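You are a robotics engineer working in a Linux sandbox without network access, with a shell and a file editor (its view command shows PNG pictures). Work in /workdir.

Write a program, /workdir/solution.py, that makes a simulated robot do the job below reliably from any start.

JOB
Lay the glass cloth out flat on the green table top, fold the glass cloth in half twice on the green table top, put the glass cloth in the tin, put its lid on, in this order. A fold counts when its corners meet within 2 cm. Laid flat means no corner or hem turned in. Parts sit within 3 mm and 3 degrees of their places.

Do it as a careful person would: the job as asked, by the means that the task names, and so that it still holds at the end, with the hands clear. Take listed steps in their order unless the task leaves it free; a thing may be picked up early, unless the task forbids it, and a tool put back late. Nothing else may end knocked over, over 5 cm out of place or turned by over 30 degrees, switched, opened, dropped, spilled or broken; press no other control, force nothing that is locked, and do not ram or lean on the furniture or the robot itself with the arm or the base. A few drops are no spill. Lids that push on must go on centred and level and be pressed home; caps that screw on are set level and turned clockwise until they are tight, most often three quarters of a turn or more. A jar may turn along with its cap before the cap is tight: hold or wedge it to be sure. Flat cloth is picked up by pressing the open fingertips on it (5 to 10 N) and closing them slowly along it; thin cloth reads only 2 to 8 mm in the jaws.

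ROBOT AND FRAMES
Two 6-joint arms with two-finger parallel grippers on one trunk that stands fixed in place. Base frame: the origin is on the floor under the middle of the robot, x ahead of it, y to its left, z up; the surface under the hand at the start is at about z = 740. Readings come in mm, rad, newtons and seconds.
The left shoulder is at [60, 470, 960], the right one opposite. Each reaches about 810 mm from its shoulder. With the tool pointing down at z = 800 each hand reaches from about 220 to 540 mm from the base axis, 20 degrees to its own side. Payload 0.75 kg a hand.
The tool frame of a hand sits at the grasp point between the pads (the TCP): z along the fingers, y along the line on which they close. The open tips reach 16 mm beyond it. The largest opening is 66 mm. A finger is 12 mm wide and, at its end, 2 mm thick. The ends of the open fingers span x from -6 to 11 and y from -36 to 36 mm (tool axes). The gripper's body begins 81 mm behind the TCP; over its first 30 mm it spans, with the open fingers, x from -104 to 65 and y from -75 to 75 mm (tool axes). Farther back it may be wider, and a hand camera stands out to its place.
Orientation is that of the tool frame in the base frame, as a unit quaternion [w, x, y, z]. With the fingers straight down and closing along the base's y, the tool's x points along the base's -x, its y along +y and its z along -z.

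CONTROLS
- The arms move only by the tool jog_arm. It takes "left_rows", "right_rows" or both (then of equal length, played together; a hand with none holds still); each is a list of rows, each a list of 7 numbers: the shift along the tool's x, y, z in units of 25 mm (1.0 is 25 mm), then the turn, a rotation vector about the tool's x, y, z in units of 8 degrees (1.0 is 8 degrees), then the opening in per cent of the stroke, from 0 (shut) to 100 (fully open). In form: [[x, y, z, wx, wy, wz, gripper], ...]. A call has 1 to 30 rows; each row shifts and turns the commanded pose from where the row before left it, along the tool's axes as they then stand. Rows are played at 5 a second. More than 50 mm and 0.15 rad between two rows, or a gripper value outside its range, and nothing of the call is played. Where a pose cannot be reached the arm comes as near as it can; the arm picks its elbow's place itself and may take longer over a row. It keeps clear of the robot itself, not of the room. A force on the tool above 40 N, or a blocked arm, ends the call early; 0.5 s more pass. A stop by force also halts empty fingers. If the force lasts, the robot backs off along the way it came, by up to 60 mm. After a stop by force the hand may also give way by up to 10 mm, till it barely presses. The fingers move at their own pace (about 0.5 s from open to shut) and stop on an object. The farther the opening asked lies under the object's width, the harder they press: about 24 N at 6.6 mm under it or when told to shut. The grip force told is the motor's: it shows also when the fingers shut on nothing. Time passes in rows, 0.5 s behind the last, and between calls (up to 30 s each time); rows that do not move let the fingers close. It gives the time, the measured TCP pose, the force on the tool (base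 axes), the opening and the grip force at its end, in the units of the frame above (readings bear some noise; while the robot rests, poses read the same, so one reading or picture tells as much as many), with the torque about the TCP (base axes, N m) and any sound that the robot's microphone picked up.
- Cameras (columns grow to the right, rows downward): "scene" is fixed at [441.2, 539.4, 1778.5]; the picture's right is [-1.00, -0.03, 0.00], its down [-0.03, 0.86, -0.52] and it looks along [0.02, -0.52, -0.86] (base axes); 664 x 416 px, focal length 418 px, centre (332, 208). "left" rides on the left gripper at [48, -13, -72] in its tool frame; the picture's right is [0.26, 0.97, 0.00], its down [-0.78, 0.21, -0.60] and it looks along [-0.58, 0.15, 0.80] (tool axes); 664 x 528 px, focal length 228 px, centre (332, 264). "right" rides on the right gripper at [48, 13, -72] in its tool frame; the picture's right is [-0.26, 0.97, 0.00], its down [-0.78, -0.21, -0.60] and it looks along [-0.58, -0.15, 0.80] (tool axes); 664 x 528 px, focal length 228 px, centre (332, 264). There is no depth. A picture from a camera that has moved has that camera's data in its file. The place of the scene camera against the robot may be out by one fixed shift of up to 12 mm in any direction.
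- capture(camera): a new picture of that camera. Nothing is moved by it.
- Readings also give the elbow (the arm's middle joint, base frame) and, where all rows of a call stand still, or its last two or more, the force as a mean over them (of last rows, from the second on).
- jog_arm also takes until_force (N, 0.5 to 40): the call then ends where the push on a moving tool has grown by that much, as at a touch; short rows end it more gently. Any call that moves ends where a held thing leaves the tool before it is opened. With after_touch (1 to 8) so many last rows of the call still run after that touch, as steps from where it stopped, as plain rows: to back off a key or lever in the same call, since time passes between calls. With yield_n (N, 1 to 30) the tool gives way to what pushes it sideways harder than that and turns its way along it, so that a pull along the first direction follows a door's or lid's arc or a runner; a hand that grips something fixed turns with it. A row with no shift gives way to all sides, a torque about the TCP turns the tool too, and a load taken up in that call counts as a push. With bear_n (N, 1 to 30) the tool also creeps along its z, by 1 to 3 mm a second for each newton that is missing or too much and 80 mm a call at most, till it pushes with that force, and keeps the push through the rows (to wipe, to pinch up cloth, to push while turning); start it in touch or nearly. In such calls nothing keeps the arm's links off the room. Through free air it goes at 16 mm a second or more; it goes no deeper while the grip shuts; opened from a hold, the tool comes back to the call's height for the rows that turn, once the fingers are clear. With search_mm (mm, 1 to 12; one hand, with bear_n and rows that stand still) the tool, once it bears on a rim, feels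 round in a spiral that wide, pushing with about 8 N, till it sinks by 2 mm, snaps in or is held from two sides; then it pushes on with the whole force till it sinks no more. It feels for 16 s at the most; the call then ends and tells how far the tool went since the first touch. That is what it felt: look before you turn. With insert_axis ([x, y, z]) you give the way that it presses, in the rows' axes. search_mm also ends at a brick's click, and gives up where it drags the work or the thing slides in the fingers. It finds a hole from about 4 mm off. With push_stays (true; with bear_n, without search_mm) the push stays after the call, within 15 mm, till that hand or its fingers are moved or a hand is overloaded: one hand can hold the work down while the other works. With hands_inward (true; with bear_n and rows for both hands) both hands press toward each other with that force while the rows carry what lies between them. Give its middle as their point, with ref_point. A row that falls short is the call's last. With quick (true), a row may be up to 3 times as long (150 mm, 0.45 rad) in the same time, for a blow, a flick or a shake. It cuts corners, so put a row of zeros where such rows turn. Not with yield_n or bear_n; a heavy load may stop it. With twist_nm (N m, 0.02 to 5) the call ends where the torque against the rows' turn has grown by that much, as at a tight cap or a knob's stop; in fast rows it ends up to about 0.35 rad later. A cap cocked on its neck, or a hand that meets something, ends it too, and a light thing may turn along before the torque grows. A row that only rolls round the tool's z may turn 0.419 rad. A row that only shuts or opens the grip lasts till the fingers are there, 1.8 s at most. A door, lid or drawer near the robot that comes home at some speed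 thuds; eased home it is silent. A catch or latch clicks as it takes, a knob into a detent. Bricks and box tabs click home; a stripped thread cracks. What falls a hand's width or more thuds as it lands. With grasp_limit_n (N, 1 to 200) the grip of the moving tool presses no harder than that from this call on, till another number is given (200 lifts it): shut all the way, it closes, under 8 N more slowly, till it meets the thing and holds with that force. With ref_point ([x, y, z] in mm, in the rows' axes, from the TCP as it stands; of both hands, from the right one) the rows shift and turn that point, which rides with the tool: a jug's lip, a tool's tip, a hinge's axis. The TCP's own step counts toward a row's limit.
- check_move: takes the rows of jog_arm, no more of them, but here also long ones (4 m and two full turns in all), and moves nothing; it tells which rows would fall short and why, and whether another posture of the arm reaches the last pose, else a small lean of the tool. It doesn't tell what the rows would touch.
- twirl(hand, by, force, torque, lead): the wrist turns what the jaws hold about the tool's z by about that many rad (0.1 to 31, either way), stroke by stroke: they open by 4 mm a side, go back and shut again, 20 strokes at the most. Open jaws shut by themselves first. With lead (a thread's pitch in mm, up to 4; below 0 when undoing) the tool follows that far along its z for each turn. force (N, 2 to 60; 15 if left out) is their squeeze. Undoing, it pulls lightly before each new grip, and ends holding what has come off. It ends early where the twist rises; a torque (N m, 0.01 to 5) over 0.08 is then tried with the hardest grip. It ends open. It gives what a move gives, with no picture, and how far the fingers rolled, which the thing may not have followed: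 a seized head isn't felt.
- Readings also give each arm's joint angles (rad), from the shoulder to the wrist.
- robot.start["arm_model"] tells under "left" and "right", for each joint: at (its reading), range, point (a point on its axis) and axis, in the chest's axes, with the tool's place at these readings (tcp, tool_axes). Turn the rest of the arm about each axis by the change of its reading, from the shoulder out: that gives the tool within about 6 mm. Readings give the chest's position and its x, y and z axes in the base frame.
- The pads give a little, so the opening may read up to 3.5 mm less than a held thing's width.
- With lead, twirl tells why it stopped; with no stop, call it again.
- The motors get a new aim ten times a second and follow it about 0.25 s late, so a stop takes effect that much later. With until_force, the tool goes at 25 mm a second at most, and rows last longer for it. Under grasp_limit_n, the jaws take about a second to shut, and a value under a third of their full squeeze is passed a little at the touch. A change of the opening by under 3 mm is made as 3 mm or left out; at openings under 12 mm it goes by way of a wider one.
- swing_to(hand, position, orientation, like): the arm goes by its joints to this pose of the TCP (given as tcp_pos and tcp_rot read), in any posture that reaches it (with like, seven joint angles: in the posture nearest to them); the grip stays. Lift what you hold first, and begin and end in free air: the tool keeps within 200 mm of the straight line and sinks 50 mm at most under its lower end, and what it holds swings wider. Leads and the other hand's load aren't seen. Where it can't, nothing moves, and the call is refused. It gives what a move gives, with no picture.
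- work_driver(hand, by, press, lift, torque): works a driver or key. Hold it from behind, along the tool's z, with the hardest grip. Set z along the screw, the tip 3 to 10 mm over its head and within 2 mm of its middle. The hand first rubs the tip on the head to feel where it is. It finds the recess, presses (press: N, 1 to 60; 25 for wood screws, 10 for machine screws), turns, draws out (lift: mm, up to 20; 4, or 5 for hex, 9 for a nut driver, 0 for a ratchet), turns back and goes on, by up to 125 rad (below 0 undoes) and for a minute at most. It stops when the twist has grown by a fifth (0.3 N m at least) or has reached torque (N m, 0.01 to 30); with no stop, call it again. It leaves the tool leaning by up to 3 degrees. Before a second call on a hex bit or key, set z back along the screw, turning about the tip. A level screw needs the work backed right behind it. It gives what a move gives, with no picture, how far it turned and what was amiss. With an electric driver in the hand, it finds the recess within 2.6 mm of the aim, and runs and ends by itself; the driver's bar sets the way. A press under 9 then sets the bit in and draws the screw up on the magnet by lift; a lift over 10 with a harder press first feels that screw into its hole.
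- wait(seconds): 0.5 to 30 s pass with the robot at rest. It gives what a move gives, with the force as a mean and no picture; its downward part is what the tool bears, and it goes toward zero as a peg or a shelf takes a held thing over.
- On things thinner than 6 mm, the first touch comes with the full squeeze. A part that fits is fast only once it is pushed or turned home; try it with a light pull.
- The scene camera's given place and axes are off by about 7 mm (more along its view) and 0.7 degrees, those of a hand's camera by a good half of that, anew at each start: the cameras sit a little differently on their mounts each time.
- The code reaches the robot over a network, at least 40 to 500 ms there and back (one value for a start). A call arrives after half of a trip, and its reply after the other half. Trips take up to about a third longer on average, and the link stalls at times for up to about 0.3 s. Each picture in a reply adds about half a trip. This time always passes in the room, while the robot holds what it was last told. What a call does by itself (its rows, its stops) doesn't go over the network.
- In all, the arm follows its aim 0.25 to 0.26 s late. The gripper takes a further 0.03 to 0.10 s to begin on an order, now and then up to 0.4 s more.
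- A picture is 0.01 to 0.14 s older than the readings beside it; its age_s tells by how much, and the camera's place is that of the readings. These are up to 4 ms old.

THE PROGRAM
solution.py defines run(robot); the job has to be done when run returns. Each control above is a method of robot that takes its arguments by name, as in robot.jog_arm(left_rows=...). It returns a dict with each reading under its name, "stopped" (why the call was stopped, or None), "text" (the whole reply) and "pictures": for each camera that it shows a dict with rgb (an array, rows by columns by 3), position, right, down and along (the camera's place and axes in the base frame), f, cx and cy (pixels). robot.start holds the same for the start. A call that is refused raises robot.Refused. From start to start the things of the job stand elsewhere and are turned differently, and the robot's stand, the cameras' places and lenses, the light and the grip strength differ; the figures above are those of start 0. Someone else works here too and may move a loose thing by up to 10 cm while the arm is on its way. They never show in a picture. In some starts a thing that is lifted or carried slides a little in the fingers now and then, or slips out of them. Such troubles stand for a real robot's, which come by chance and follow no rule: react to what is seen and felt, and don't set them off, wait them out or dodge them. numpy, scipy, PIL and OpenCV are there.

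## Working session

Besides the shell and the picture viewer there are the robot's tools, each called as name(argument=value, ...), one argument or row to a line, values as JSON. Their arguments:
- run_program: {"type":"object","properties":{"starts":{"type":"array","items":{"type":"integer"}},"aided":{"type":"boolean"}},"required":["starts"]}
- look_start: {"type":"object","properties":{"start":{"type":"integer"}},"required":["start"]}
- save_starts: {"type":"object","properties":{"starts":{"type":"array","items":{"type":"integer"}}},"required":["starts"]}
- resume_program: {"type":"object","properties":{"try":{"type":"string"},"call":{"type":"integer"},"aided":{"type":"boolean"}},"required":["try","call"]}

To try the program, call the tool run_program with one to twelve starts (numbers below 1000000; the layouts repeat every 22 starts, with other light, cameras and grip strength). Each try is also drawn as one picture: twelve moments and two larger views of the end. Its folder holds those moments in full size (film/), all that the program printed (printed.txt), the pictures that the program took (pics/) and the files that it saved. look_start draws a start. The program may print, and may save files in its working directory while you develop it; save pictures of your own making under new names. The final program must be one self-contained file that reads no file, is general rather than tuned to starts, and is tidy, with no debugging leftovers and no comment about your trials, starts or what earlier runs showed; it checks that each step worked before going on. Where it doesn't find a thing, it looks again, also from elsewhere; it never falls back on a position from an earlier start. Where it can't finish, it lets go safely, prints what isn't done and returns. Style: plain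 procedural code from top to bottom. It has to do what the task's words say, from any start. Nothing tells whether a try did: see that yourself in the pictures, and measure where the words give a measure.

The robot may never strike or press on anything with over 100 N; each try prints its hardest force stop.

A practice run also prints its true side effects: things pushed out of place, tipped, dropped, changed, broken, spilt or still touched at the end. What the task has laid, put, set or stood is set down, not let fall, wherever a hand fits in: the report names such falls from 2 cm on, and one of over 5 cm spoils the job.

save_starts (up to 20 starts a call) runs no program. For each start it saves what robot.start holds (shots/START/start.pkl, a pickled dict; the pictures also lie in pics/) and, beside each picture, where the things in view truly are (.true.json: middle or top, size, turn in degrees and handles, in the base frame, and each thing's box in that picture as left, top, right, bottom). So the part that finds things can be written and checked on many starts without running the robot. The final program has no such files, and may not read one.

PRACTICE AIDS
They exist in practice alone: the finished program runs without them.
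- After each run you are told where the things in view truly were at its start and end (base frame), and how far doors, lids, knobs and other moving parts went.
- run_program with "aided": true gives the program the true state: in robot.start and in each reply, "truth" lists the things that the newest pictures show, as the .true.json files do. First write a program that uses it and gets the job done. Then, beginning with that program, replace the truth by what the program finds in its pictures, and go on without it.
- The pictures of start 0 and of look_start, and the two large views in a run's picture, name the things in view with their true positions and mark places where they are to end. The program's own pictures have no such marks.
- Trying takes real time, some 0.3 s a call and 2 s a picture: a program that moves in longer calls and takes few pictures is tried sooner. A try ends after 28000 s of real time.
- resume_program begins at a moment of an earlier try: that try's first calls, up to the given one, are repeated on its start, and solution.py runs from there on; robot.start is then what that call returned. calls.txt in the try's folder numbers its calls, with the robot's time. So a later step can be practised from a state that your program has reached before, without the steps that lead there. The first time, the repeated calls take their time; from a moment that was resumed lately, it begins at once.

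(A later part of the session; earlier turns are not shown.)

```bash
cd /workdir; awk '$1>293 && $1<395' runs/056_start101/log.txt | grep -v "calibrated\|STATE\|PAIRS" | cut -c1-210; echo; grep -E "flat\?|TRUE survey|options" runs/056_start91/log.txt | cut -c1-260
```

```text
295.2   . l [343.9 174.1 1006.3] lag [2.39 5.1 -8.1] hd -90 tl 15 ro -1 F [1.00 0.90 -2.20] g 65.8 w891
295.2   . r [341.3 -201.2 1010.1] lag [-0.23 0.67 -4.2] hd 89 tl 14 ro 0 F [0.60 1.90 -0.90] g 65.1 w891
295.2 TRUE survey open 0.27 top 761.0 ((438 -90 752) (430 -86 742) (431 -85 741) (433 -92 755))
295.2 ROUND 2 2 area 0.29
295.2 TRUE NOW open 0.27 top 761.0 ((438 -90 752) (430 -86 742) (431 -85 741) (433 -92 755))
295.2 folded? ([182.3 183.8 190.8 189.7] [3.5 5.3 8.1 15.5] [1.77 1.22 1.37 1.18])
295.2 TRUE chk open 0.27 top 761.0 ((438 -90 752) (430 -86 742) (431 -85 741) (433 -92 755))
295.2 JUDGE 2 True 15.8
295.2 flat? ()
295.2 stripes ((9.2 0.64) (0.63 0.69)) 7.1 13.9 L 183.8 357.3
295.2 OFFSET 2.14 2.13 13.9
300.3   . r [415.7 -433.1 1082.5] lag [-4.3 1.56 1.86] hd 6 tl 0 ro 1 F [-4.6 -0.70 -3.4] g 65.1 w900
300.3 find right tin (0.27 [407.8 -436.0 89.4]) 131
300.3 TRUE tin (410.0 -430.0 765.0) -90.0 tilt 0
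300.3 slide right=[355.5 -6.8] 91.8
304.3   . l [154.6 200.3 930.7] lag [4.6 0.28 0.73] hd -70 tl 0 ro 0 F [1.60 -2.30 0.10] g 65.8 w905
304.3   . r [360.2 -5.8 835.1] lag [4.7 0.97 5.1] hd 6 tl 1 ro -0 F [0.60 1.40 1.40] g 60.1 w905
306.5   . r [360.3 -6.1 767.9] lag [4.8 0.71 3.9] hd 6 tl 1 ro -0 F [0.10 0.60 2.20] g 60.1 w907
308.6   . r [358.8 -9.4 743.6] lag [6.3 2.10 6.8] hd 6 tl 1 ro -0 F [0.70 -0.10 6.5] g 60.1 w911
308.6 pressed right=([3.3 -2.54 3.6] 4.1)
310.2   . r [358.9 -9.5 743.5] lag [8.1 4.6 11.9] hd 6 tl 1 ro 0 F [3.0 3.4 10.9] g 60.1 w918
310.2 pressed right=([3.5 -2.66 3.5] 10.2)
314.4   . r [411.2 -158.4 743.6] lag [4.6 13.7 12.1] hd 98 tl 1 ro -1 F [1.10 6.4 11.8] g 60.1 w937
316.1   . r [403.1 -176.8 821.3] lag [-3.5 -4.6 -8.7] hd 98 tl -1 ro 1 F [0.00 -0.10 -2.10] g 60.1 w943
319.0   . l [409.5 34.7 1011.7] lag [-1.78 -0.11 0.90] hd -90 tl 18 ro -0 F [-5.5 6.2 -3.6] g 65.8 w946
319.0   . r [408.2 -350.8 1012.8] lag [-3.1 -0.59 -1.60] hd 89 tl 15 ro 0 F [0.70 1.20 -0.70] g 66.0 w946
319.0 TRUE survey open 0.27 top 761.0 ((491 -79 752) (488 -87 742) (486 -87 741) (493 -84 755))
319.0 ROUND 2 2 area 0.28
319.0 TRUE NOW open 0.27 top 761.0 ((491 -79 752) (488 -87 742) (486 -87 741) (493 -84 755))
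319.0 folded? ([181.0 177.0 193.0 187.1] [1.01 2.79 7.3 17.0] [1.15 1.44 1.66 3.4])
319.0 TRUE chk open 0.27 top 761.0 ((491 -79 752) (488 -87 742) (486 -87 741) (493 -84 755))
319.0 JUDGE 2 True 15.9
319.0 flat? ()
319.0 stripes ((9.8 0.67) (0.35 0.68)) 7.1 13.9 L 177.0 357.3
319.0 OFFSET 2.78 1.85 13.9
324.1   . r [415.4 -433.7 1083.3] lag [-4.6 1.21 2.68] hd 6 tl 0 ro 0 F [-4.7 -0.60 -2.60] g 66.0 w955
324.1 find right tin (0.33 [408.0 -436.0 89.4]) 131
324.1 TRUE tin (410.0 -430.0 765.0) -90.0 tilt 0
327.3   . l [155.2 199.7 931.0] lag [5.2 -0.30 1.01] hd -70 tl 0 ro 0 F [2.30 -3.0 -0.50] g 65.8 w959
327.3 TRUE PADBEFORE open 0.27 top 761.0 ((491 -79 752) (488 -87 742) (486 -87 741) (493 -84 755))
330.6   . r [412.1 -235.2 824.1] lag [5.4 0.89 9.1] hd 1 tl 1 ro 2 F [0.70 0.50 1.80] g 66.0 w963
330.6 corner right [407.1 -261.7] ()
332.8   . r [411.8 -231.9 766.6] lag [5.1 1.79 7.6] hd 0 tl 1 ro 2 F [1.20 -0.40 2.70] g 66.0 w966
335.0   . r [406.3 -233.2 766.4] lag [4.7 2.31 7.4] hd 0 tl 1 ro 2 F [0.40 -0.20 2.40] g 66.0 w968
335.0 landing right=[-0.43 0.53 26.4]
337.1   . r [402.0 -235.9 741.7] lag [6.3 3.7 7.7] hd 1 tl 1 ro 2 F [0.10 0.60 6.4] g 66.0 w973
337.1 pressed right=([0.33 -0.35 1.69] 3.7)
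338.7   . r [402.1 -235.9 741.7] lag [7.0 4.2 9.0] hd 1 tl 1 ro 2 F [1.10 0.10 10.1] g 66.0 w980
338.7 pressed right=([0.44 -0.34 1.69] 8.2)
338.7 depth right 25.9
342.2   . r [404.5 -212.9 741.7] lag [9.9 -3.8 9.7] hd -0 tl 1 ro 5 F [-3.4 -4.1 11.0] g 24.3 w998
344.2   . r [406.1 -210.2 742.1] lag [11.5 -1.21 10.0] hd -0 tl 1 ro 6 F [0.70 -2.00 11.3] g 15.1 w1006
345.6   . r [406.3 -210.2 742.3] lag [11.6 -1.22 10.2] hd -0 tl 1 ro 6 F [1.20 -2.80 11.1] g 6.7 w1012
345.6 closed right=([4.6 25.3 2.27] 6.7)
347.4   . r [400.5 -211.2 748.2] lag [-0.72 -6.6 -5.8] hd 0 tl -1 ro 4 F [-0.50 -0.50 -1.80] g 4.1 w1020
347.4 lifted (4.1)
347.4 TRUE PADTAKEN open 0.24 top 778.0 ((495 -73 753) (491 -81 742) (490 -81 741) (496 -83 756))
347.4 grips 4.1
349.3   . r [402.4 -209.5 748.7] lag [1.22 -5.0 0.11] hd -0 tl -0 ro 5 F [-1.50 -0.40 -0.10] g 4.1 w1029
350.9   . r [403.7 -208.6 749.6] lag [2.43 -4.1 0.99] hd -0 tl -0 ro 5 F [-2.10 -1.90 -0.10] g 65.9 w1034
352.5   . r [400.5 -209.2 825.2] lag [-0.74 -4.7 -7.8] hd 0 tl -1 ro 4 F [0.60 -0.80 -3.6] g 65.9 w1036
355.9   . l [412.2 34.8 1010.3] lag [0.91 -0.05 -0.55] hd -89 tl 18 ro -0 F [-6.8 5.7 -3.0] g 65.8 w1039
355.9   . r [409.5 -349.3 1010.4] lag [-1.83 0.89 -3.9] hd 89 tl 15 ro 1 F [1.30 -0.10 -1.70] g 65.9 w1039
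355.9 TRUE survey open 0.26 top 766.0 ((494 -70 753) (491 -78 742) (489 -77 741) (495 -79 756))
355.9 ROUND 2 2 area 0.27
355.9 TRUE NOW open 0.26 top 766.0 ((494 -70 753) (491 -78 742) (489 -77 741) (495 -79 756))
355.9 folded? ([177.7 174.5 194.1 177.1] [-1.88 3.1 6.9 20.6] [5.5 1.19 3.9 2.33])
355.9 TRUE chk open 0.26 top 766.0 ((494 -70 753) (491 -78 742) (489 -77 741) (495 -79 756))
355.9 JUDGE 2 False 16.3
355.9 flat? ()
355.9 flat? ()
355.9 options ((-18.5 [494.6 -79.5] [306.6 -93.1]) (-17.2 [328.0 -73.6] [494.6 -79.5]) (-16.8 [306.6 -93.1] [494.6 -79.5]))
360.5   . l [464.7 -52.5 823.1] lag [5.5 2.40 8.1] hd -74 tl 40 ro -0 F [1.00 -1.10 2.40] g 65.8 w1048
360.5   . r [340.5 -112.6 822.2] lag [5.4 1.08 7.2] hd 92 tl 16 ro -1 F [-0.30 -0.40 1.80] g 65.9 w1048
360.5 corner left [494.6 -79.5] place=[499.7 -87.7] inward=220.0 index=223 angles=[117.1 101.9 99.2]
360.5 corner right [306.6 -93.1] place=[311.4 -90.4] inward=-12.0 index=269 angles=[125.2 148.7 119.8]
364.1   . l [410.4 29.3 1007.0] lag [5.2 2.76 -7.4] hd -89 tl 14 ro -1 F [-2.20 2.80 -2.40] g 65.8 w1054
364.1   . r [403.1 -346.3 1012.7] lag [-2.14 -2.00 -1.70] hd 89 tl 15 ro 1 F [-0.80 0.70 -2.50] g 65.9 w1054
364.1 TRUE survey open 0.26 top 766.0 ((494 -70 753) (491 -78 742) (489 -77 741) (495 -79 756))
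364.1 ROUND 2 3 area 0.27
364.1 TRUE NOW open 0.26 top 766.0 ((494 -70 753) (491 -78 742) (489 -77 741) (495 -79 756))
364.1 flat? ()
364.1 flat? ()
364.1 options ((18.7 [493.3 -76.7] [308.1 -91.5]) (20.6 [308.1 -91.5] [493.3 -76.7]) (35.6 [493.3 -76.7] [492.9 -250.3]))
369.0   . l [460.0 -55.3 822.8] lag [0.81 -2.44 7.8] hd -76 tl 40 ro 0 F [-0.20 -0.70 1.30] g 65.8 w1063
369.0   . r [345.0 -113.4 820.4] lag [6.6 2.47 5.4] hd 96 tl 20 ro -1 F [1.40 0.60 2.20] g 65.9 w1063
369.0 corner left [493.3 -76.7] place=[500.3 -88.6] inward=217.8 index=221 angles=[116.9 103.7 99.0]
369.0 corner right [308.1 -91.5] place=[311.0 -92.2] inward=-10.6 index=258 angles=[129.7 151.3 124.2]
372.8   . l [410.4 30.2 1011.6] lag [4.7 3.5 -2.80] hd -89 tl 14 ro -1 F [-1.80 2.90 -2.30] g 65.8 w1069
372.8   . r [403.1 -343.2 1008.2] lag [-2.63 1.00 -6.2] hd 89 tl 15 ro 1 F [-0.40 0.30 -2.90] g 65.9 w1069
372.8 TRUE survey open 0.26 top 766.0 ((494 -70 753) (491 -78 742) (489 -77 741) (495 -79 756))
372.8 ROUND 2 4 area 0.27
372.8 TRUE NOW open 0.26 top 766.0 ((494 -70 753) (491 -78 742) (489 -77 741) (495 -79 756))
372.8 flat? ()
372.8 flat? ()
372.8 options ((55.2 [493.8 -78.1] [492.6 -251.4]) (55.5 [493.8 -78.1] [308.6 -90.0]) (56.9 [308.6 -90.0] [493.8 -78.1]))
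372.8 TURN [405.5 -158.7] 45
372.8 slide right=[405.5 -158.7] 45.0
378.1   . l [153.1 201.2 929.5] lag [3.1 1.15 -0.50] hd -70 tl 0 ro 0 F [1.10 -4.2 -0.60] g 65.8 w1078
378.1   . r [412.9 -158.9 836.4] lag [7.3 -0.18 6.4] hd 22 tl 1 ro -0 F [0.70 0.20 2.70] g 60.0 w1078
380.3   . r [412.1 -159.0 769.4] lag [6.6 -0.31 5.4] hd 23 tl 1 ro -0 F [2.30 0.40 1.00] g 60.0 w1079
382.3   . r [409.2 -161.4 745.4] lag [6.7 0.04 6.2] hd 22 tl 1 ro -0 F [1.90 0.30 1.90] g 60.0 w1083
382.3 pressed right=([3.7 -2.71 5.4] 0.57)
383.9   . r [409.1 -161.4 743.6] lag [8.6 1.80 8.8] hd 22 tl 1 ro -0 F [1.70 2.00 8.5] g 60.0 w1089
383.9 pressed right=([3.6 -2.69 3.6] 7.0)
387.5   . r [428.5 -47.6 744.0] lag [13.5 -6.8 9.2] hd 66 tl -0 ro -1 F [-5.1 -6.9 8.3] g 60.0 w1106
389.1   . r [419.3 -46.2 813.8] lag [4.3 -5.5 -16.2] hd 67 tl -2 ro -0 F [3.0 3.4 -1.80] g 60.0 w1111
392.1   . l [421.0 128.7 1013.1] lag [0.28 1.67 -1.24] hd -90 tl 15 ro -0 F [-5.4 3.5 -1.50] g 65.8 w1115
392.1   . r [423.2 -243.5 1012.1] lag [2.48 0.29 -2.29] hd 89 tl 14 ro 0 F [4.9 3.5 1.00] g 65.9 w1115
392.1 TRUE survey open 0.27 top 764.0 ((426 77 753) (428 69 742) (427 68 741) (432 71 756))
392.1 ROUND 2 5 area 0.27
392.1 TRUE NOW open 0.27 top 764.0 ((426 77 753) (428 69 742) (427 68 741) (432 71 756))
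392.1 flat? ()
392.1 flat? ()
392.1 options ((-44.3 [424.8 69.0] [296.3 -54.2]) (20.2 [424.8 69.0] [547.1 -59.7]) (21.0 [296.3 -54.2] [423.2 -175.4]))

 29.7 TRUE survey open 0.25 top 803.0 ((389 -28 741) (388 -174 741) (515 -68 741) (428 49 741))
 29.7 flat? ()
 29.7 flat? ()
 29.7 options ((-52.3 [367.9 -25.3] [385.8 -183.8]) (-25.3 [423.8 48.6] [367.9 -25.3]) (-21.3 [423.8 48.6] [385.8 -183.8]))
 77.8 TRUE survey open 0.96 top 756.0 ((261 146 751) (259 -184 746) (601 -166 745) (581 185 742))
 77.8 flat? ([352.5 344.1 367.1 351.8] [20.3 -2.04 4.1 5.8] [3.9 2.83 2.39 1.18])
 77.8 flat? ([352.5 344.1 367.1 351.8] [20.3 -2.04 4.1 5.8] [3.9 2.83 2.39 1.18])
 77.8 options ((0.48 [575.1 182.9] [597.4 -174.5]) (26.4 [597.4 -174.5] [254.6 -191.1]) (27.5 [254.6 -191.1] [597.4 -174.5]))
123.5 TRUE survey open 0.98 top 752.0 ((293 152 745) (274 -181 746) (626 -170 746) (616 179 742))
123.5 flat? ([361.1 349.3 364.2 353.8] [25.4 3.7 5.7 0.67] [4.1 1.33 2.01 2.28])
123.5 flat? ([361.1 349.3 364.2 353.8] [25.4 3.7 5.7 0.67] [4.1 1.33 2.01 2.28])
123.5 options ((6.4 [610.4 176.7] [624.2 -177.8]) (22.7 [624.2 -177.8] [269.8 -187.9]) (23.3 [269.8 -187.9] [624.2 -177.8]))
165.3 TRUE survey open 0.96 top 753.0 ((297 156 750) (271 -177 745) (622 -171 746) (615 175 741))
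165.3 flat? ([361.2 350.1 362.3 351.1] [25.2 3.8 6.9 0.25] [5.7 1.47 2.35 1.69])
165.3 flat? ([361.2 350.1 362.3 351.1] [25.2 3.8 6.9 0.25] [5.7 1.47 2.35 1.69])
165.3 options ((14.1 [610.1 173.0] [618.6 -179.4]) (20.2 [276.5 158.6] [266.4 -183.9]) (24.7 [618.6 -179.4] [266.4 -183.9]))
210.8 TRUE survey open 0.98 top 753.0 ((307 159 750) (271 -172 746) (624 -181 746) (627 168 741))
210.8 flat? ([359.8 351.3 364.9 354.0] [24.9 4.1 4.8 2.90] [6.3 1.89 2.02 1.57])
210.8 flat? ([359.8 351.3 364.9 354.0] [24.9 4.1 4.8 2.90] [6.3 1.89 2.02 1.57])
210.8 options ((17.1 [619.6 167.6] [621.1 -188.5]) (24.4 [286.8 161.4] [268.2 -180.3]) (31.8 [268.2 -180.3] [621.1 -188.5]))
251.1 TRUE survey open 0.97 top 753.0 ((310 173 746) (271 -159 746) (622 -171 745) (629 178 743))
251.1 flat? ([360.0 352.6 364.7 350.3] [25.5 4.5 2.86 4.6] [4.7 1.40 1.23 1.61])
251.1 flat? ([360.0 352.6 364.7 350.3] [25.5 4.5 2.86 4.6] [4.7 1.40 1.23 1.61])
251.1 options ((17.1 [624.2 175.0] [619.6 -178.0]) (27.4 [291.2 174.9] [266.3 -165.6]) (27.6 [266.3 -165.6] [619.6 -178.0]))
292.1 TRUE survey open 0.98 top 754.0 ((288 154 750) (285 -178 746) (630 -145 754) (608 195 741))
292.1 flat? ([357.2 350.6 366.0 358.9] [24.9 3.6 10.3 5.9] [6.1 1.61 1.29 1.54])
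292.1 flat? ([357.2 350.6 366.0 358.9] [24.9 3.6 10.3 5.9] [6.1 1.61 1.29 1.54])
292.1 options ((17.9 [603.2 192.2] [630.0 -153.0]) (25.7 [266.9 155.4] [281.5 -186.3]) (30.3 [630.0 -153.0] [281.5 -186.3]))
337.5 TRUE survey open 0.98 top 753.0 ((299 165 745) (263 -167 745) (612 -182 746) (625 166 742))
337.5 flat? ([359.0 352.8 364.1 356.3] [26.5 3.2 2.27 5.6] [5.4 1.49 1.67 2.41])
337.5 flat? ([359.0 352.8 364.1 356.3] [26.5 3.2 2.27 5.6] [5.4 1.49 1.67 2.41])
337.5 options ((23.8 [618.2 163.7] [610.4 -189.2]) (32.9 [259.3 -173.9] [610.4 -189.2]) (33.9 [610.4 -189.2] [259.3 -173.9]))
382.5 TRUE survey open 0.98 top 753.0 ((298 155 745) (267 -177 745) (619 -183 744) (624 165 743))
382.5 flat? ([360.1 348.8 363.7 354.9] [26.4 3.4 5.9 2.15] [4.3 1.55 2.96 2.25])
382.5 flat? ([360.1 348.8 363.7 354.9] [26.4 3.4 5.9 2.15] [4.3 1.55 2.96 2.25])
382.5 options ((15.7 [619.4 162.1] [615.2 -190.4]) (31.1 [278.0 155.6] [262.8 -184.1]) (38.4 [262.8 -184.1] [615.2 -190.4]))
427.8 TRUE survey open 0.98 top 753.0 ((290 156 750) (272 -178 745) (624 -169 742) (615 179 743))
```

```bash
cd /workdir; cat dev/parts/p7.py | head -150; sed -n 305,368p dev/parts/p5.py
```

```text
# ---------------------------------------------------------------- into the tin

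def runway():
    """The bearing in which the tin's left wall faces, and where before it the folded cloth is to wait."""
    facing = 90 + wrapped(state["tin"][2], 90)
    return facing, state["tin"][:2] + (TIN_HALF + 72 + CLOTH / 4) * direction(facing)


def spine_spot(corners, aside):
    """A spot on the folded cloth's spine, that far aside from its middle."""
    near_left, near_right = (corner["place"] for corner in corners[:2])
    inward = bearing(near_left - near_right) - 90
    place = (near_left + near_right) / 2 + aside * unit(near_left - near_right)
    return edge_spot(place, inward, "pad", aside=aside)


def draw_into_tin(spot):
    """Draw the folded cloth by its spine over the tin's wall, in an arc so high that its layers are hardly bent.

    Returns whether all its layers were pinched.
    """
    park(["left"])
    pairs("PADBEFORE")  #D
    if not take({"right": spot}):
        return False
    pairs("PADTAKEN"); note("grips", grip_width("right")); snap("right")  #D
    if grip_width("right") < 5 * PLY:
        let_go(["right"], TABLE + 3, STROKE)
        return False
    facing = runway()[0]
    middle = state["tin"][:2] - spot["aside"] * direction(facing - 90)
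    stations = [{"right": at(middle + ahead * direction(facing), TIN_FLOOR + z)} for ahead, z in (
        (190, 41), (150, 106), (100, 124), (45, 106), (0, 71), (-32, 36), (-46, 18), (-52, 12))]
    carry(stations, 90, upright=False)
    pairs("INTIN"); note("grips", grip_width("right"))  #D
    let_go(["right"], TIN_FLOOR + 6, 56)
    return True


def look_into_tin():
    """Plans of the cloth at the height of the tin's rim and of its floor, or None if it isn't there."""
    measure_tin(state["tin"])
    shot = snap("right")
    views = [table_view([shot], state["tin"], 230, 1.0, z) for z in (TIN_RIM, TIN_FLOOR + 4)]
    draw("tin", views[1]); pairs("TIN")  #D
    inside = all(view["outline"] is not None for view in views) and (
        square_distance(views[0]["outline"], state["tin"]).min() < TIN_HALF - 10)
    return views if inside else None


def lies_folded_in_tin(gap):
    """Look into the tin and draw in what hangs over its rim.

    Returns whether the cloth lies in it with its corners still within that gap.
    """
    for _ in range(5):
        views, tin = look_into_tin(), state["tin"]
        if not views:
            break
        outline = views[0]["outline"]
        off_centre = square_distance(outline, tin)
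        note("in tin", off_centre.max(), views[1]["area"] / CLOTH ** 2)  #D
        if off_centre.max() < TIN_HALF - 2:
            corners = views[1]["area"] < CLOTH ** 2 / 3 and rectangle(views[1], state["spine"] + 180)
            note("TINOFFSET", corners and top_layer_offset(views[1], corners), corners and [np.array([c[k] for c in corners]) for k in ("side", "missing", "bend")])  #D
            return bool(corners) and np.linalg.norm(top_layer_offset(views[1], corners)) < gap
        if off_centre.max() > TIN_HALF + 45:
            break
        outward = unit(outline[off_centre > TIN_HALF - 3].mean(axis=0) - tin[:2])
        pull = min(off_centre.max() - TIN_HALF + 30, 70)
        slide(either_hand(tin[:2] + pull / 2 * outward), tin[:2], -pull * outward, TIN_FLOOR)
    return False


def empty_tin():
    """Lift the cloth out of the tin and drag it out on the table."""
    for _ in range(5):
        views, tin = look_into_tin(), state["tin"]
        if not views:
            return
        places = views[1]["origin"] + np.argwhere(cv2.erode(views[1]["cloth"], np.ones((9, 9))).T)
        place = places[np.argmin(square_distance(places, tin))]
        if square_distance(place, tin) > TIN_HALF - 45:
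            return
        heading = azimuth("right", place)
        travel({"right": (at(place, TIN_RIM + 60), tool_axes(heading), STROKE)})
        move({"right": (at(place, TIN_FLOOR + 26), None, None)}, speed=100, rest=3)
        press({"right": place}, TIN_FLOOR + 5)
        state["pinched"]["right"], state["folds"] = pose_of("right"), 0
        close_slowly({"right": spot_at(place, heading, [heading], "sheet")})
        note("OUT", grip_width("right"))  #D
        if carry([{"right": at(place, TABLE + z)} for z in (80, 200, 380)], 150):
            set_down()
    raise Unfinished("the cloth has come unfolded in the tin and cannot be taken out")


# ---------------------------------------------------------------- putting the lid on

SEATED = 41.0


def seen_from_above(shot, **things):
    """Fit the tin, the lid or the lid on the tin, each as (x, y, yaw, lift), to the outline in one picture.

    Returns them in that order, or None if they don't fit.
    """
    guess = np.array(list(things.values()))
    edge = blue_blobs(shot)[1]
    edge = edge[square_distance(on_plane(shot, edge, TIN_RIM), guess[0]) < 140]
    true_thing("tin"); true_thing("tin lid")  #D
    if len(edge) < 100:
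        return None
    trust = np.array([(6, 6, 6, 20) if kind == "tin" and "lid" in things else (0.2, 0.2, 0.2, 0.5) for kind in things])

    def misfits(values):
        places = values.reshape(-1, 4)
        off = [hull_distance(project(shot, solid(kind, place, place[3])), edge) for kind, place in zip(things, places)]
        return np.r_[np.min(off, axis=0), (trust * (places - guess)).ravel()]

    fit = least_squares(misfits, guess.ravel(), loss="soft_l1", f_scale=0.5)
    note("above", list(things), fit.x, np.percentile(np.abs(fit.fun), [50, 75, 90]), len(edge))  #D
    return list(fit.x.reshape(-1, 4)) if np.percentile(np.abs(fit.fun), 75) < len(things) - 0.4 else None


def meeting_place():
    """Where the lid lies within reach of both hands."""
    return np.array([345.0, max(0.0, beside_tin() + LID_HALF + 22), 0.0])


def put_lid_back():
    """Take the lid that the right hand holds off the tin and set it down on the table."""
    high = KNOB_TOP + SEATED + 22
    follow({"right": [(at(aim_of("right")[0], high), None, None), (at(meeting_place(), high), None, None),
                      (at(meeting_place(), KNOB_TOP - 16), None, None)]}, speed=100)
    let_go_of_knob()


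def let_go_of_knob():
    set_grip(["right"], 50)
    move({"right": (aim_of("right")[0] + 80 * UP, None, STROKE)}, speed=150)


def hand_lid_over():
    """Put the lid on the table where the right hand gets at it. Returns its place."""
    for _ in range(5):
        park(HANDS)
        lid = locate("lid")
        if distance(lid[:2], state["tin"][:2]) < 190:
            take_knob("right", state["tin"], SEATED + 5, meeting_place())
def sweep_out():
    """Let go of a hem and brush its corners outward, as far as there is room."""
    tips = {hand: aim_of(hand)[0][:2] for hand in HANDS}
    move({hand: (at(tips[hand], TABLE + 3), None, None) for hand in HANDS}, speed=100)
    set_grip(HANDS, 24)
    goals = {}
    for hand, tip in tips.items():
        way = [at(tip + length * unit(tip - tips[OTHER[hand]]), TABLE + 8) for length in (38, 26, 14, 0)]
        goals[hand] = next((end for end in way if clear_of_things(end, aim_of(hand)[1])), way[-1]), None, None
    move(goals, speed=70)
    draw_up(HANDS)


def brush(strokes, outward):
    """Open the fingers that press on the cloth by a stroke for each hand, then draw them up.

    The inner finger holds the cloth down; the outer one skims over it and at last presses it flat.
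    """
    level = cv2.Rodrigues(np.radians(6.5) * np.cross(UP, outward))[0]
    follow({hand: [(aim_of(hand)[0] + part * (outward / 2 + 0.04 * UP), None, BRUSH_OPENING + part)
                   for part in np.linspace(0, stroke, 6)[1:]] + [(None, level @ aim_of(hand)[1], None)]
            for hand, stroke in strokes.items()}, rest=3)
    ends("brushed")  #D
    draw_up(strokes)


def ways_to_slide(hand, start, pivot, shift, turn, floor):
    """The ways (tips, axes, cost) in which a hand can turn what it presses at start about pivot and shift it."""
    shares = np.linspace(0, 1, 7)
    tips = np.array([at(pivot + share ** 1.5 * shift + about_z(share * turn)[:2, :2] @ (start - pivot), floor)
                     for share in shares])
    for askew in range(-60, 61, 20):
        headings = azimuth(hand, tips[3]) + askew + (shares - 0.5) * turn
        tilts = [least_tilt(hand, tip, heading, margin=8) for tip, heading in zip(tips, headings)]
        if None not in tilts:
            yield tips, tool_axes(headings, tilts), max(tilts) + 0.1 * abs(askew)


def plan_slide(starts, *motion):
    """The cheapest ways by hand in which the hands slide the cloth without touching each other, or None."""
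    pairings = product(*(ways_to_slide(hand, start, *motion) for hand, start in starts.items()))
    for ways in sorted(pairings, key=lambda ways: sum(cost for *_, cost in ways)):
        poses = {hand: list(zip(tips, axes)) for hand, (tips, axes, _) in zip(starts, ways)}
        balls = [[arm_balls(hand, *pose) for pose in poses[hand]] for hand in poses]
        if len(balls) == 1 or min(map(gap_between, *balls)) > 28:
            return poses
    return None


def slide(choices, pivot, shift, floor=TABLE):
    """Press the open fingertips on the cloth, then turn it about pivot and shift it on the floor.

    Of the choices (places by hand, turn) the first that the hands can follow is taken. Returns whether there is one.
    """
    for starts, turn in choices:
        ways = plan_slide(starts, pivot, shift, turn, floor)
        if not ways:
            continue
        note("slide", starts, turn)  #D
        goals = {hand: (way[0][0] + 90 * UP, way[0][1], 60) for hand, way in ways.items()}
        travel({hand: goals.get(hand, parking(hand)) for hand in HANDS})
        move({hand: (at(start, floor + 24), None, None) for hand, start in starts.items()}, speed=100, rest=3)
        press(starts, floor + 4)
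        follow({hand: [(tip + aim_of(hand)[0] - way[0][0], axes, None) for tip, axes in way]
```

```bash
cd /workdir; cat dev/cp.py | head -40; for s in 87 97; do grep -E "ENDS|stroke|folded\?" runs/056_start$s/log.txt | cut -c1-190 | sed -n 1,16p; done; python3 dev/cp.py a 3 0.9 056:89:243.4r 056:89:250.2r 056:89:265.4r 056:92:327.9r 056:92:372.7r 056:101:347.4r
```

```text
# cp.py out cols scale run:start:time+cam[:...]  first picture of that camera at or after the time
import sys; sys.path.insert(0,'/workdir/dev')
import dl,cv2,numpy as np
ims=[]; sc=float(sys.argv[3])
for a in sys.argv[4:]:
    run,s,*ts=a.split(':'); caps=dl.load('/workdir/runs/%s_start%s'%(run,s))
    for t in ts:
        h={'l':'left','r':'right','s':'scene'}[t[-1]]
        c=[c for c in caps if c['cam']==h and c['read']['time']>=float(t[:-1])-.06][0]; im=c['pic']['rgb']
        im=cv2.resize(im[30:300,200:540],(664,528),interpolation=cv2.INTER_CUBIC) if h=='scene' else im
        im=cv2.resize(im,None,fx=sc,fy=sc,interpolation=cv2.INTER_AREA)
        cv2.putText(im,'%s %.0f%s'%(s,c['read']['time'],h[0]),(2,12),0,.45,(255,255,0),1); ims.append(im)
dl.grid(ims,int(sys.argv[2]),sys.argv[1])
242.2 folded? ([358.4 183.1 355.8 177.3] [1.65 2.98 3.2 5.1] [1.79 0.92 1.87 1.18])
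260.8 folded? ([356.6 178.8 354.0 179.0] [3.1 0.07 3.1 7.9] [1.73 1.74 2.47 2.35])
291.7 ENDS taken r top (2 13 0) (3 10 30) low (319 41 7) (312 43 5) hp 30 lp 8 max 318 xy 318 tip (0 0 0) ref (293 -59 746) g (3.4 3.5)
293.3 ENDS lifted r top (2 13 1) (4 10 30) low (288 38 -35) (281 40 -37) hp 29 lp 8 max 293 xy 287 tip (0 0 0) ref (324 -62 788) g (3.4 3.5)
300.8 ENDS out r top (-84 2 107) (-70 -2 132) low (4 -2 13) (-4 2 11) hp 29 lp 9 max 140 xy 88 tip (-87 -10 107) ref (428 -72 740) g (3.4 3.4)
306.0 ENDS laid r top (-32 -8 15) (-15 -4 37) low (3 -2 11) (-3 2 9) hp 28 lp 7 max 36 xy 36 tip (-33 -19 16) ref (428 -74 740) g (3.4 3.4)
309.0 ENDS up r top (-86 -16 8) (30 -9 1) low (2 -2 6) (-2 2 5) hp 115 lp 6 max 115 xy 115 tip (-7 -14 51) ref (430 -74 740) g (28.5 28.3)
314.0 ENDS pressed r top (-88 -18 7) (30 -12 1) low (2 -2 6) (-2 2 5) hp 118 lp 6 max 118 xy 118 tip (-47 -24 4) ref (430 -75 740) g (12.5 12.3)
314.0 stroke left None None
314.0 stroke right 70.4 15.9
317.0 ENDS brushed r top (-90 -24 7) (30 -4 1) low (2 -2 7) (-2 2 6) hp 122 lp 6 max 122 xy 121 tip (-21 -29 3) ref (422 -80 740) g (65.3 63.4)
318.6 ENDS done r top (-90 -26 7) (30 -4 1) low (2 -2 6) (-2 2 5) hp 121 lp 6 max 121 xy 121 tip (-21 9 78) ref (420 -86 740) g (65.3 63.0)
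324.1 folded? ([180.5 196.8 181.5 170.7] [3.2 3.6 10.8 8.8] [1.78 4.5 5.7 0.73])
233.4 folded? ([363.5 178.8 363.2 177.6] [0.75 3.0 2.87 4.4] [2.70 1.61 2.65 0.75])
256.6 folded? ([358.0 184.3 359.5 186.3] [3.7 1.86 6.0 2.35] [1.01 2.10 1.37 2.43])
292.4 ENDS taken r top (2 13 24) (1 6 -2) low (316 27 -1) (324 32 -12) hp 27 lp 14 max 325 xy 324 tip (0 0 0) ref (298 -88 753) g (2.80 2.80)
294.5 ENDS lifted r top (3 13 24) (1 5 -1) low (288 21 -39) (295 26 -50) hp 26 lp 14 max 302 xy 295 tip (0 0 0) ref (327 -94 791) g (2.50 2.80)
303.0 ENDS out r top (-81 18 134) (-95 10 112) low (-4 -2 12) (4 2 1) hp 27 lp 14 max 159 xy 99 tip (-96 6 113) ref (439 -87 740) g (2.50 2.80)
309.7 ENDS laid r top (-16 4 35) (-32 -4 16) low (-2 0 6) (2 0 1) hp 26 lp 7 max 39 xy 34 tip (-34 -10 16) ref (444 -86 740) g (2.50 2.80)
313.4 ENDS up r top (24 -2 2) (-62 0 22) low (-2 0 7) (2 0 1) hp 87 lp 8 max 87 xy 85 tip (-1 -11 58) ref (442 -88 740) g (27.7 27.7)
320.8 ENDS pressed r top (23 -2 2) (-71 4 9) low (-2 0 7) (2 0 1) hp 94 lp 7 max 94 xy 94 tip (-53 -12 7) ref (443 -86 740) g (11.8 11.5)
320.8 stroke left 52.7 -3.1
320.8 stroke right 70.0 16.8
325.2 ENDS brushed r top (24 -2 1) (-72 6 8) low (-2 -1 6) (2 1 1) hp 96 lp 6 max 96 xy 95 tip (-27 -16 6) ref (434 -88 740) g (65.0 50.1)
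327.3 ENDS done r top (23 -2 2) (-70 6 13) low (-2 0 6) (2 0 1) hp 94 lp 6 max 94 xy 93 tip (-18 24 84) ref (433 -94 740) g (65.0 50.1)
333.7 folded? ([184.9 188.0 188.1 184.5] [2.21 4.5 2.60 21.1] [1.97 1.27 9.9 0.95])
```

View /workdir/view/a.png

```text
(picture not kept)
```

```bash
cd /workdir; for f in runs/0[45]*_start*/log.txt; do awk -v f=$f '/depth right/{d=$4} /closed right=/{c=$NF} /PAIRS PADBEFORE/{b=$0; sub(/.*PADBEFORE/,"",b)} /PAIRS PADTAKEN/{t=1;g=""; next} t==1&&/grips/{g=$3;t=2; printf "\n%s d %s closed %s g %s before %s", substr(f,6,11), d, c, g, b} t==2&&/PAIRS TIN/{x=$0; sub(/.*TIN/,"",x); printf " tin %s", x; t=0} /ROUND/{t=0}' $f; done
```

```text
040_start0/ d  closed 9.1) g 4.2 before  tin  (2 8 8 39 39 45)
040_start13 d  closed 6.4) g 5.4 before  tin  (5 15 16 30 33 44)
041_start1/ d  closed 1.30) g 1.30 before 
041_start3/ d  closed 2.30) g 2.00 before 
041_start7/ d  closed 6.3) g 1.70 before 
041_start9/ d  closed 7.2) g 2.90 before 
042_start0/ d  closed 7.6) g 4.9 before  tin  (2 5 6 7 10 12)
043_start6/ d  closed 7.8) g 5.6 before  tin  (5 18 18 19 20 22)
043_start9/ d  closed 10.8) g 9.6 before  tin  (13 32 41 48 57 60)
044_start13 d  closed 10.6) g 9.8 before  tin  (5 9 12 18 18 20)
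048_start3/ d  closed 4.9) g 2.00 before  tin  (3 16 16 36 36 37)
048_start9/ d  closed 2.20) g 2.20 before  tin  (2 9 9 33 33 35)
049_start0/ d 23.9 closed 5.7) g 3.0 before  (5 6 10 28 28 29)
049_start0/ d 24.5 closed 8.7) g 8.4 before  (5 7 9 29 30 36) tin  (5 15 18 31 34 48)
049_start1/ d 8.5 closed 6.7) g 4.2 before  (1 10 22 23 23 25) tin  (2 11 15 17 17 18)
049_start10 d 24.3 closed 3.3) g 3.3 before  (3 12 15 17 28 30)
049_start10 d 25.5 closed 6.3) g 5.5 before  (3 10 11 18 27 29) tin  (8 11 13 17 19 24)
049_start2/ d 23.9 closed 10.6) g 9.9 before  (5 16 21 27 27 32) tin  (2 17 18 19 19 21)
049_start3/ d 7.7 closed 9.0) g 8.4 before  (8 9 11 22 22 29) tin  (5 9 13 14 18 24)
049_start4/ d 23.7 closed 5.9) g 3.1 before  (8 13 16 18 20 26)
049_start5/ d 9.3 closed 9.0) g 8.3 before  (2 9 10 10 16 16) tin  (3 3 5 17 18 18)
049_start6/ d 21.7 closed 9.3) g 8.4 before  (5 7 25 26 29 30) tin  (2 17 18 18 27 27)
049_start7/ d 11.7 closed 8.6) g 7.9 before  (7 8 8 13 16 20) tin  (7 8 14 14 17 23)
049_start8/ d 23.4 closed 9.9) g 3.6 before  (2 8 9 9 16 17) tin  (3 14 16 18 24 24)
049_start9/ d 10.0 closed 10.1) g 9.8 before  (6 10 17 18 22 23) tin  (4 11 13 16 17 21)
050_start29 d 8.8 closed 6.5) g 3.5 before  (1 9 9 13 18 19) tin  (3 21 21 23 40 41)
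050_start35 d 8.3 closed 2.00) g 2.00 before  (5 8 8 9 14 15)
050_start35 d 9.1 closed 2.30) g 2.30 before  (5 8 9 16 19 22)
050_start35 d 7.9 closed 4.2) g 2.60 before  (4 8 8 21 25 27)
050_start35 d 7.6 closed 6.1) g 4.8 before  (5 7 7 21 25 27) tin  (2 3 4 35 35 37)
050_start36 d 9.5 closed 5.5) g 1.80 before  (6 8 9 9 15 16)
050_start36 d 9.2 closed 2.10) g 1.80 before  (9 9 15 16 17 21)
050_start39 d 8.0 closed 6.3) g 2.70 before  (3 9 9 15 16 17)
050_start39 d 10.4 closed 3.0) g 3.0 before  (3 13 14 14 16 19)
050_start39 d 9.2 closed 2.70) g 2.70 before  (3 15 17 22 23 28)
050_start39 d 10.5 closed 6.3) g 2.50 before  (3 14 16 24 25 30)
054_start42 d 26.9 closed 8.3) g 7.3 before  (3 5 12 14 14 17) tin  (4 9 15 16 18 21)
054_start44 d 27.2 closed 9.6) g 5.0 before  (6 8 9 10 11 12)
054_start44 d 28.7 closed 8.1) g 7.1 before  (6 8 10 12 13 14) tin  (6 6 9 15 19 20)
054_start46 d 27.3 closed 7.8) g 6.8 before  (2 5 6 19 19 21) tin  (2 6 7 26 28 28)
054_start58 d 28.6 closed 8.0) g 7.2 before  (10 14 19 20 29 34) tin  (11 17 19 23 31 37)
055_start72 d 26.4 closed 7.0) g 7.0 before  (4 8 9 16 16 18) tin  (3 7 8 18 18 21)
055_start74 d 25.9 closed 8.5) g 7.7 before  (2 9 11 20 22 22) tin  (5 8 12 22 23 27)
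055_start75 d 30.6 closed 6.2) g 4.7 before  (4 7 9 16 16 16)
055_start75 d 30.2 closed 8.7) g 6.8 before  (5 6 10 15 15 15) tin  (5 5 6 16 17 18)
055_start76 d 27.7 closed 6.2) g 5.7 before  (2 10 12 12 13 20) tin  (3 7 9 34 35 36)
055_start79 d 26.5 closed 6.1) g 6.1 before  (5 6 8 12 14 16) tin  (4 6 7 16 17 20)
056_start10 d 25.9 closed 6.7) g 4.1 before  (2 6 13 14 14 16)
056_start89 d 30.0 closed 10.4) g 4.9 before  (6 15 21 68 74 89)
056_start89 d 27.4 closed 7.6) g 6.8 before  (6 15 21 72 78 93) tin  (8 13 14 16 19 19)
056_start90 d 29.4 closed 7.2) g 6.8 before  (2 5 5 6 7 9) tin  (3 5 7 14 14 18)
056_start92 d 26.5 closed 5.2) g 5.2 before  (3 10 11 13 17 18)
056_start92 d 30.3 closed 6.3) g 4.4 before  (3 10 11 12 17 18)
056_start98 d 25.9 closed 6.7) g 6.5 before  (2 10 11 16 17 19) tin  (3 10 12 18 18 19)
```

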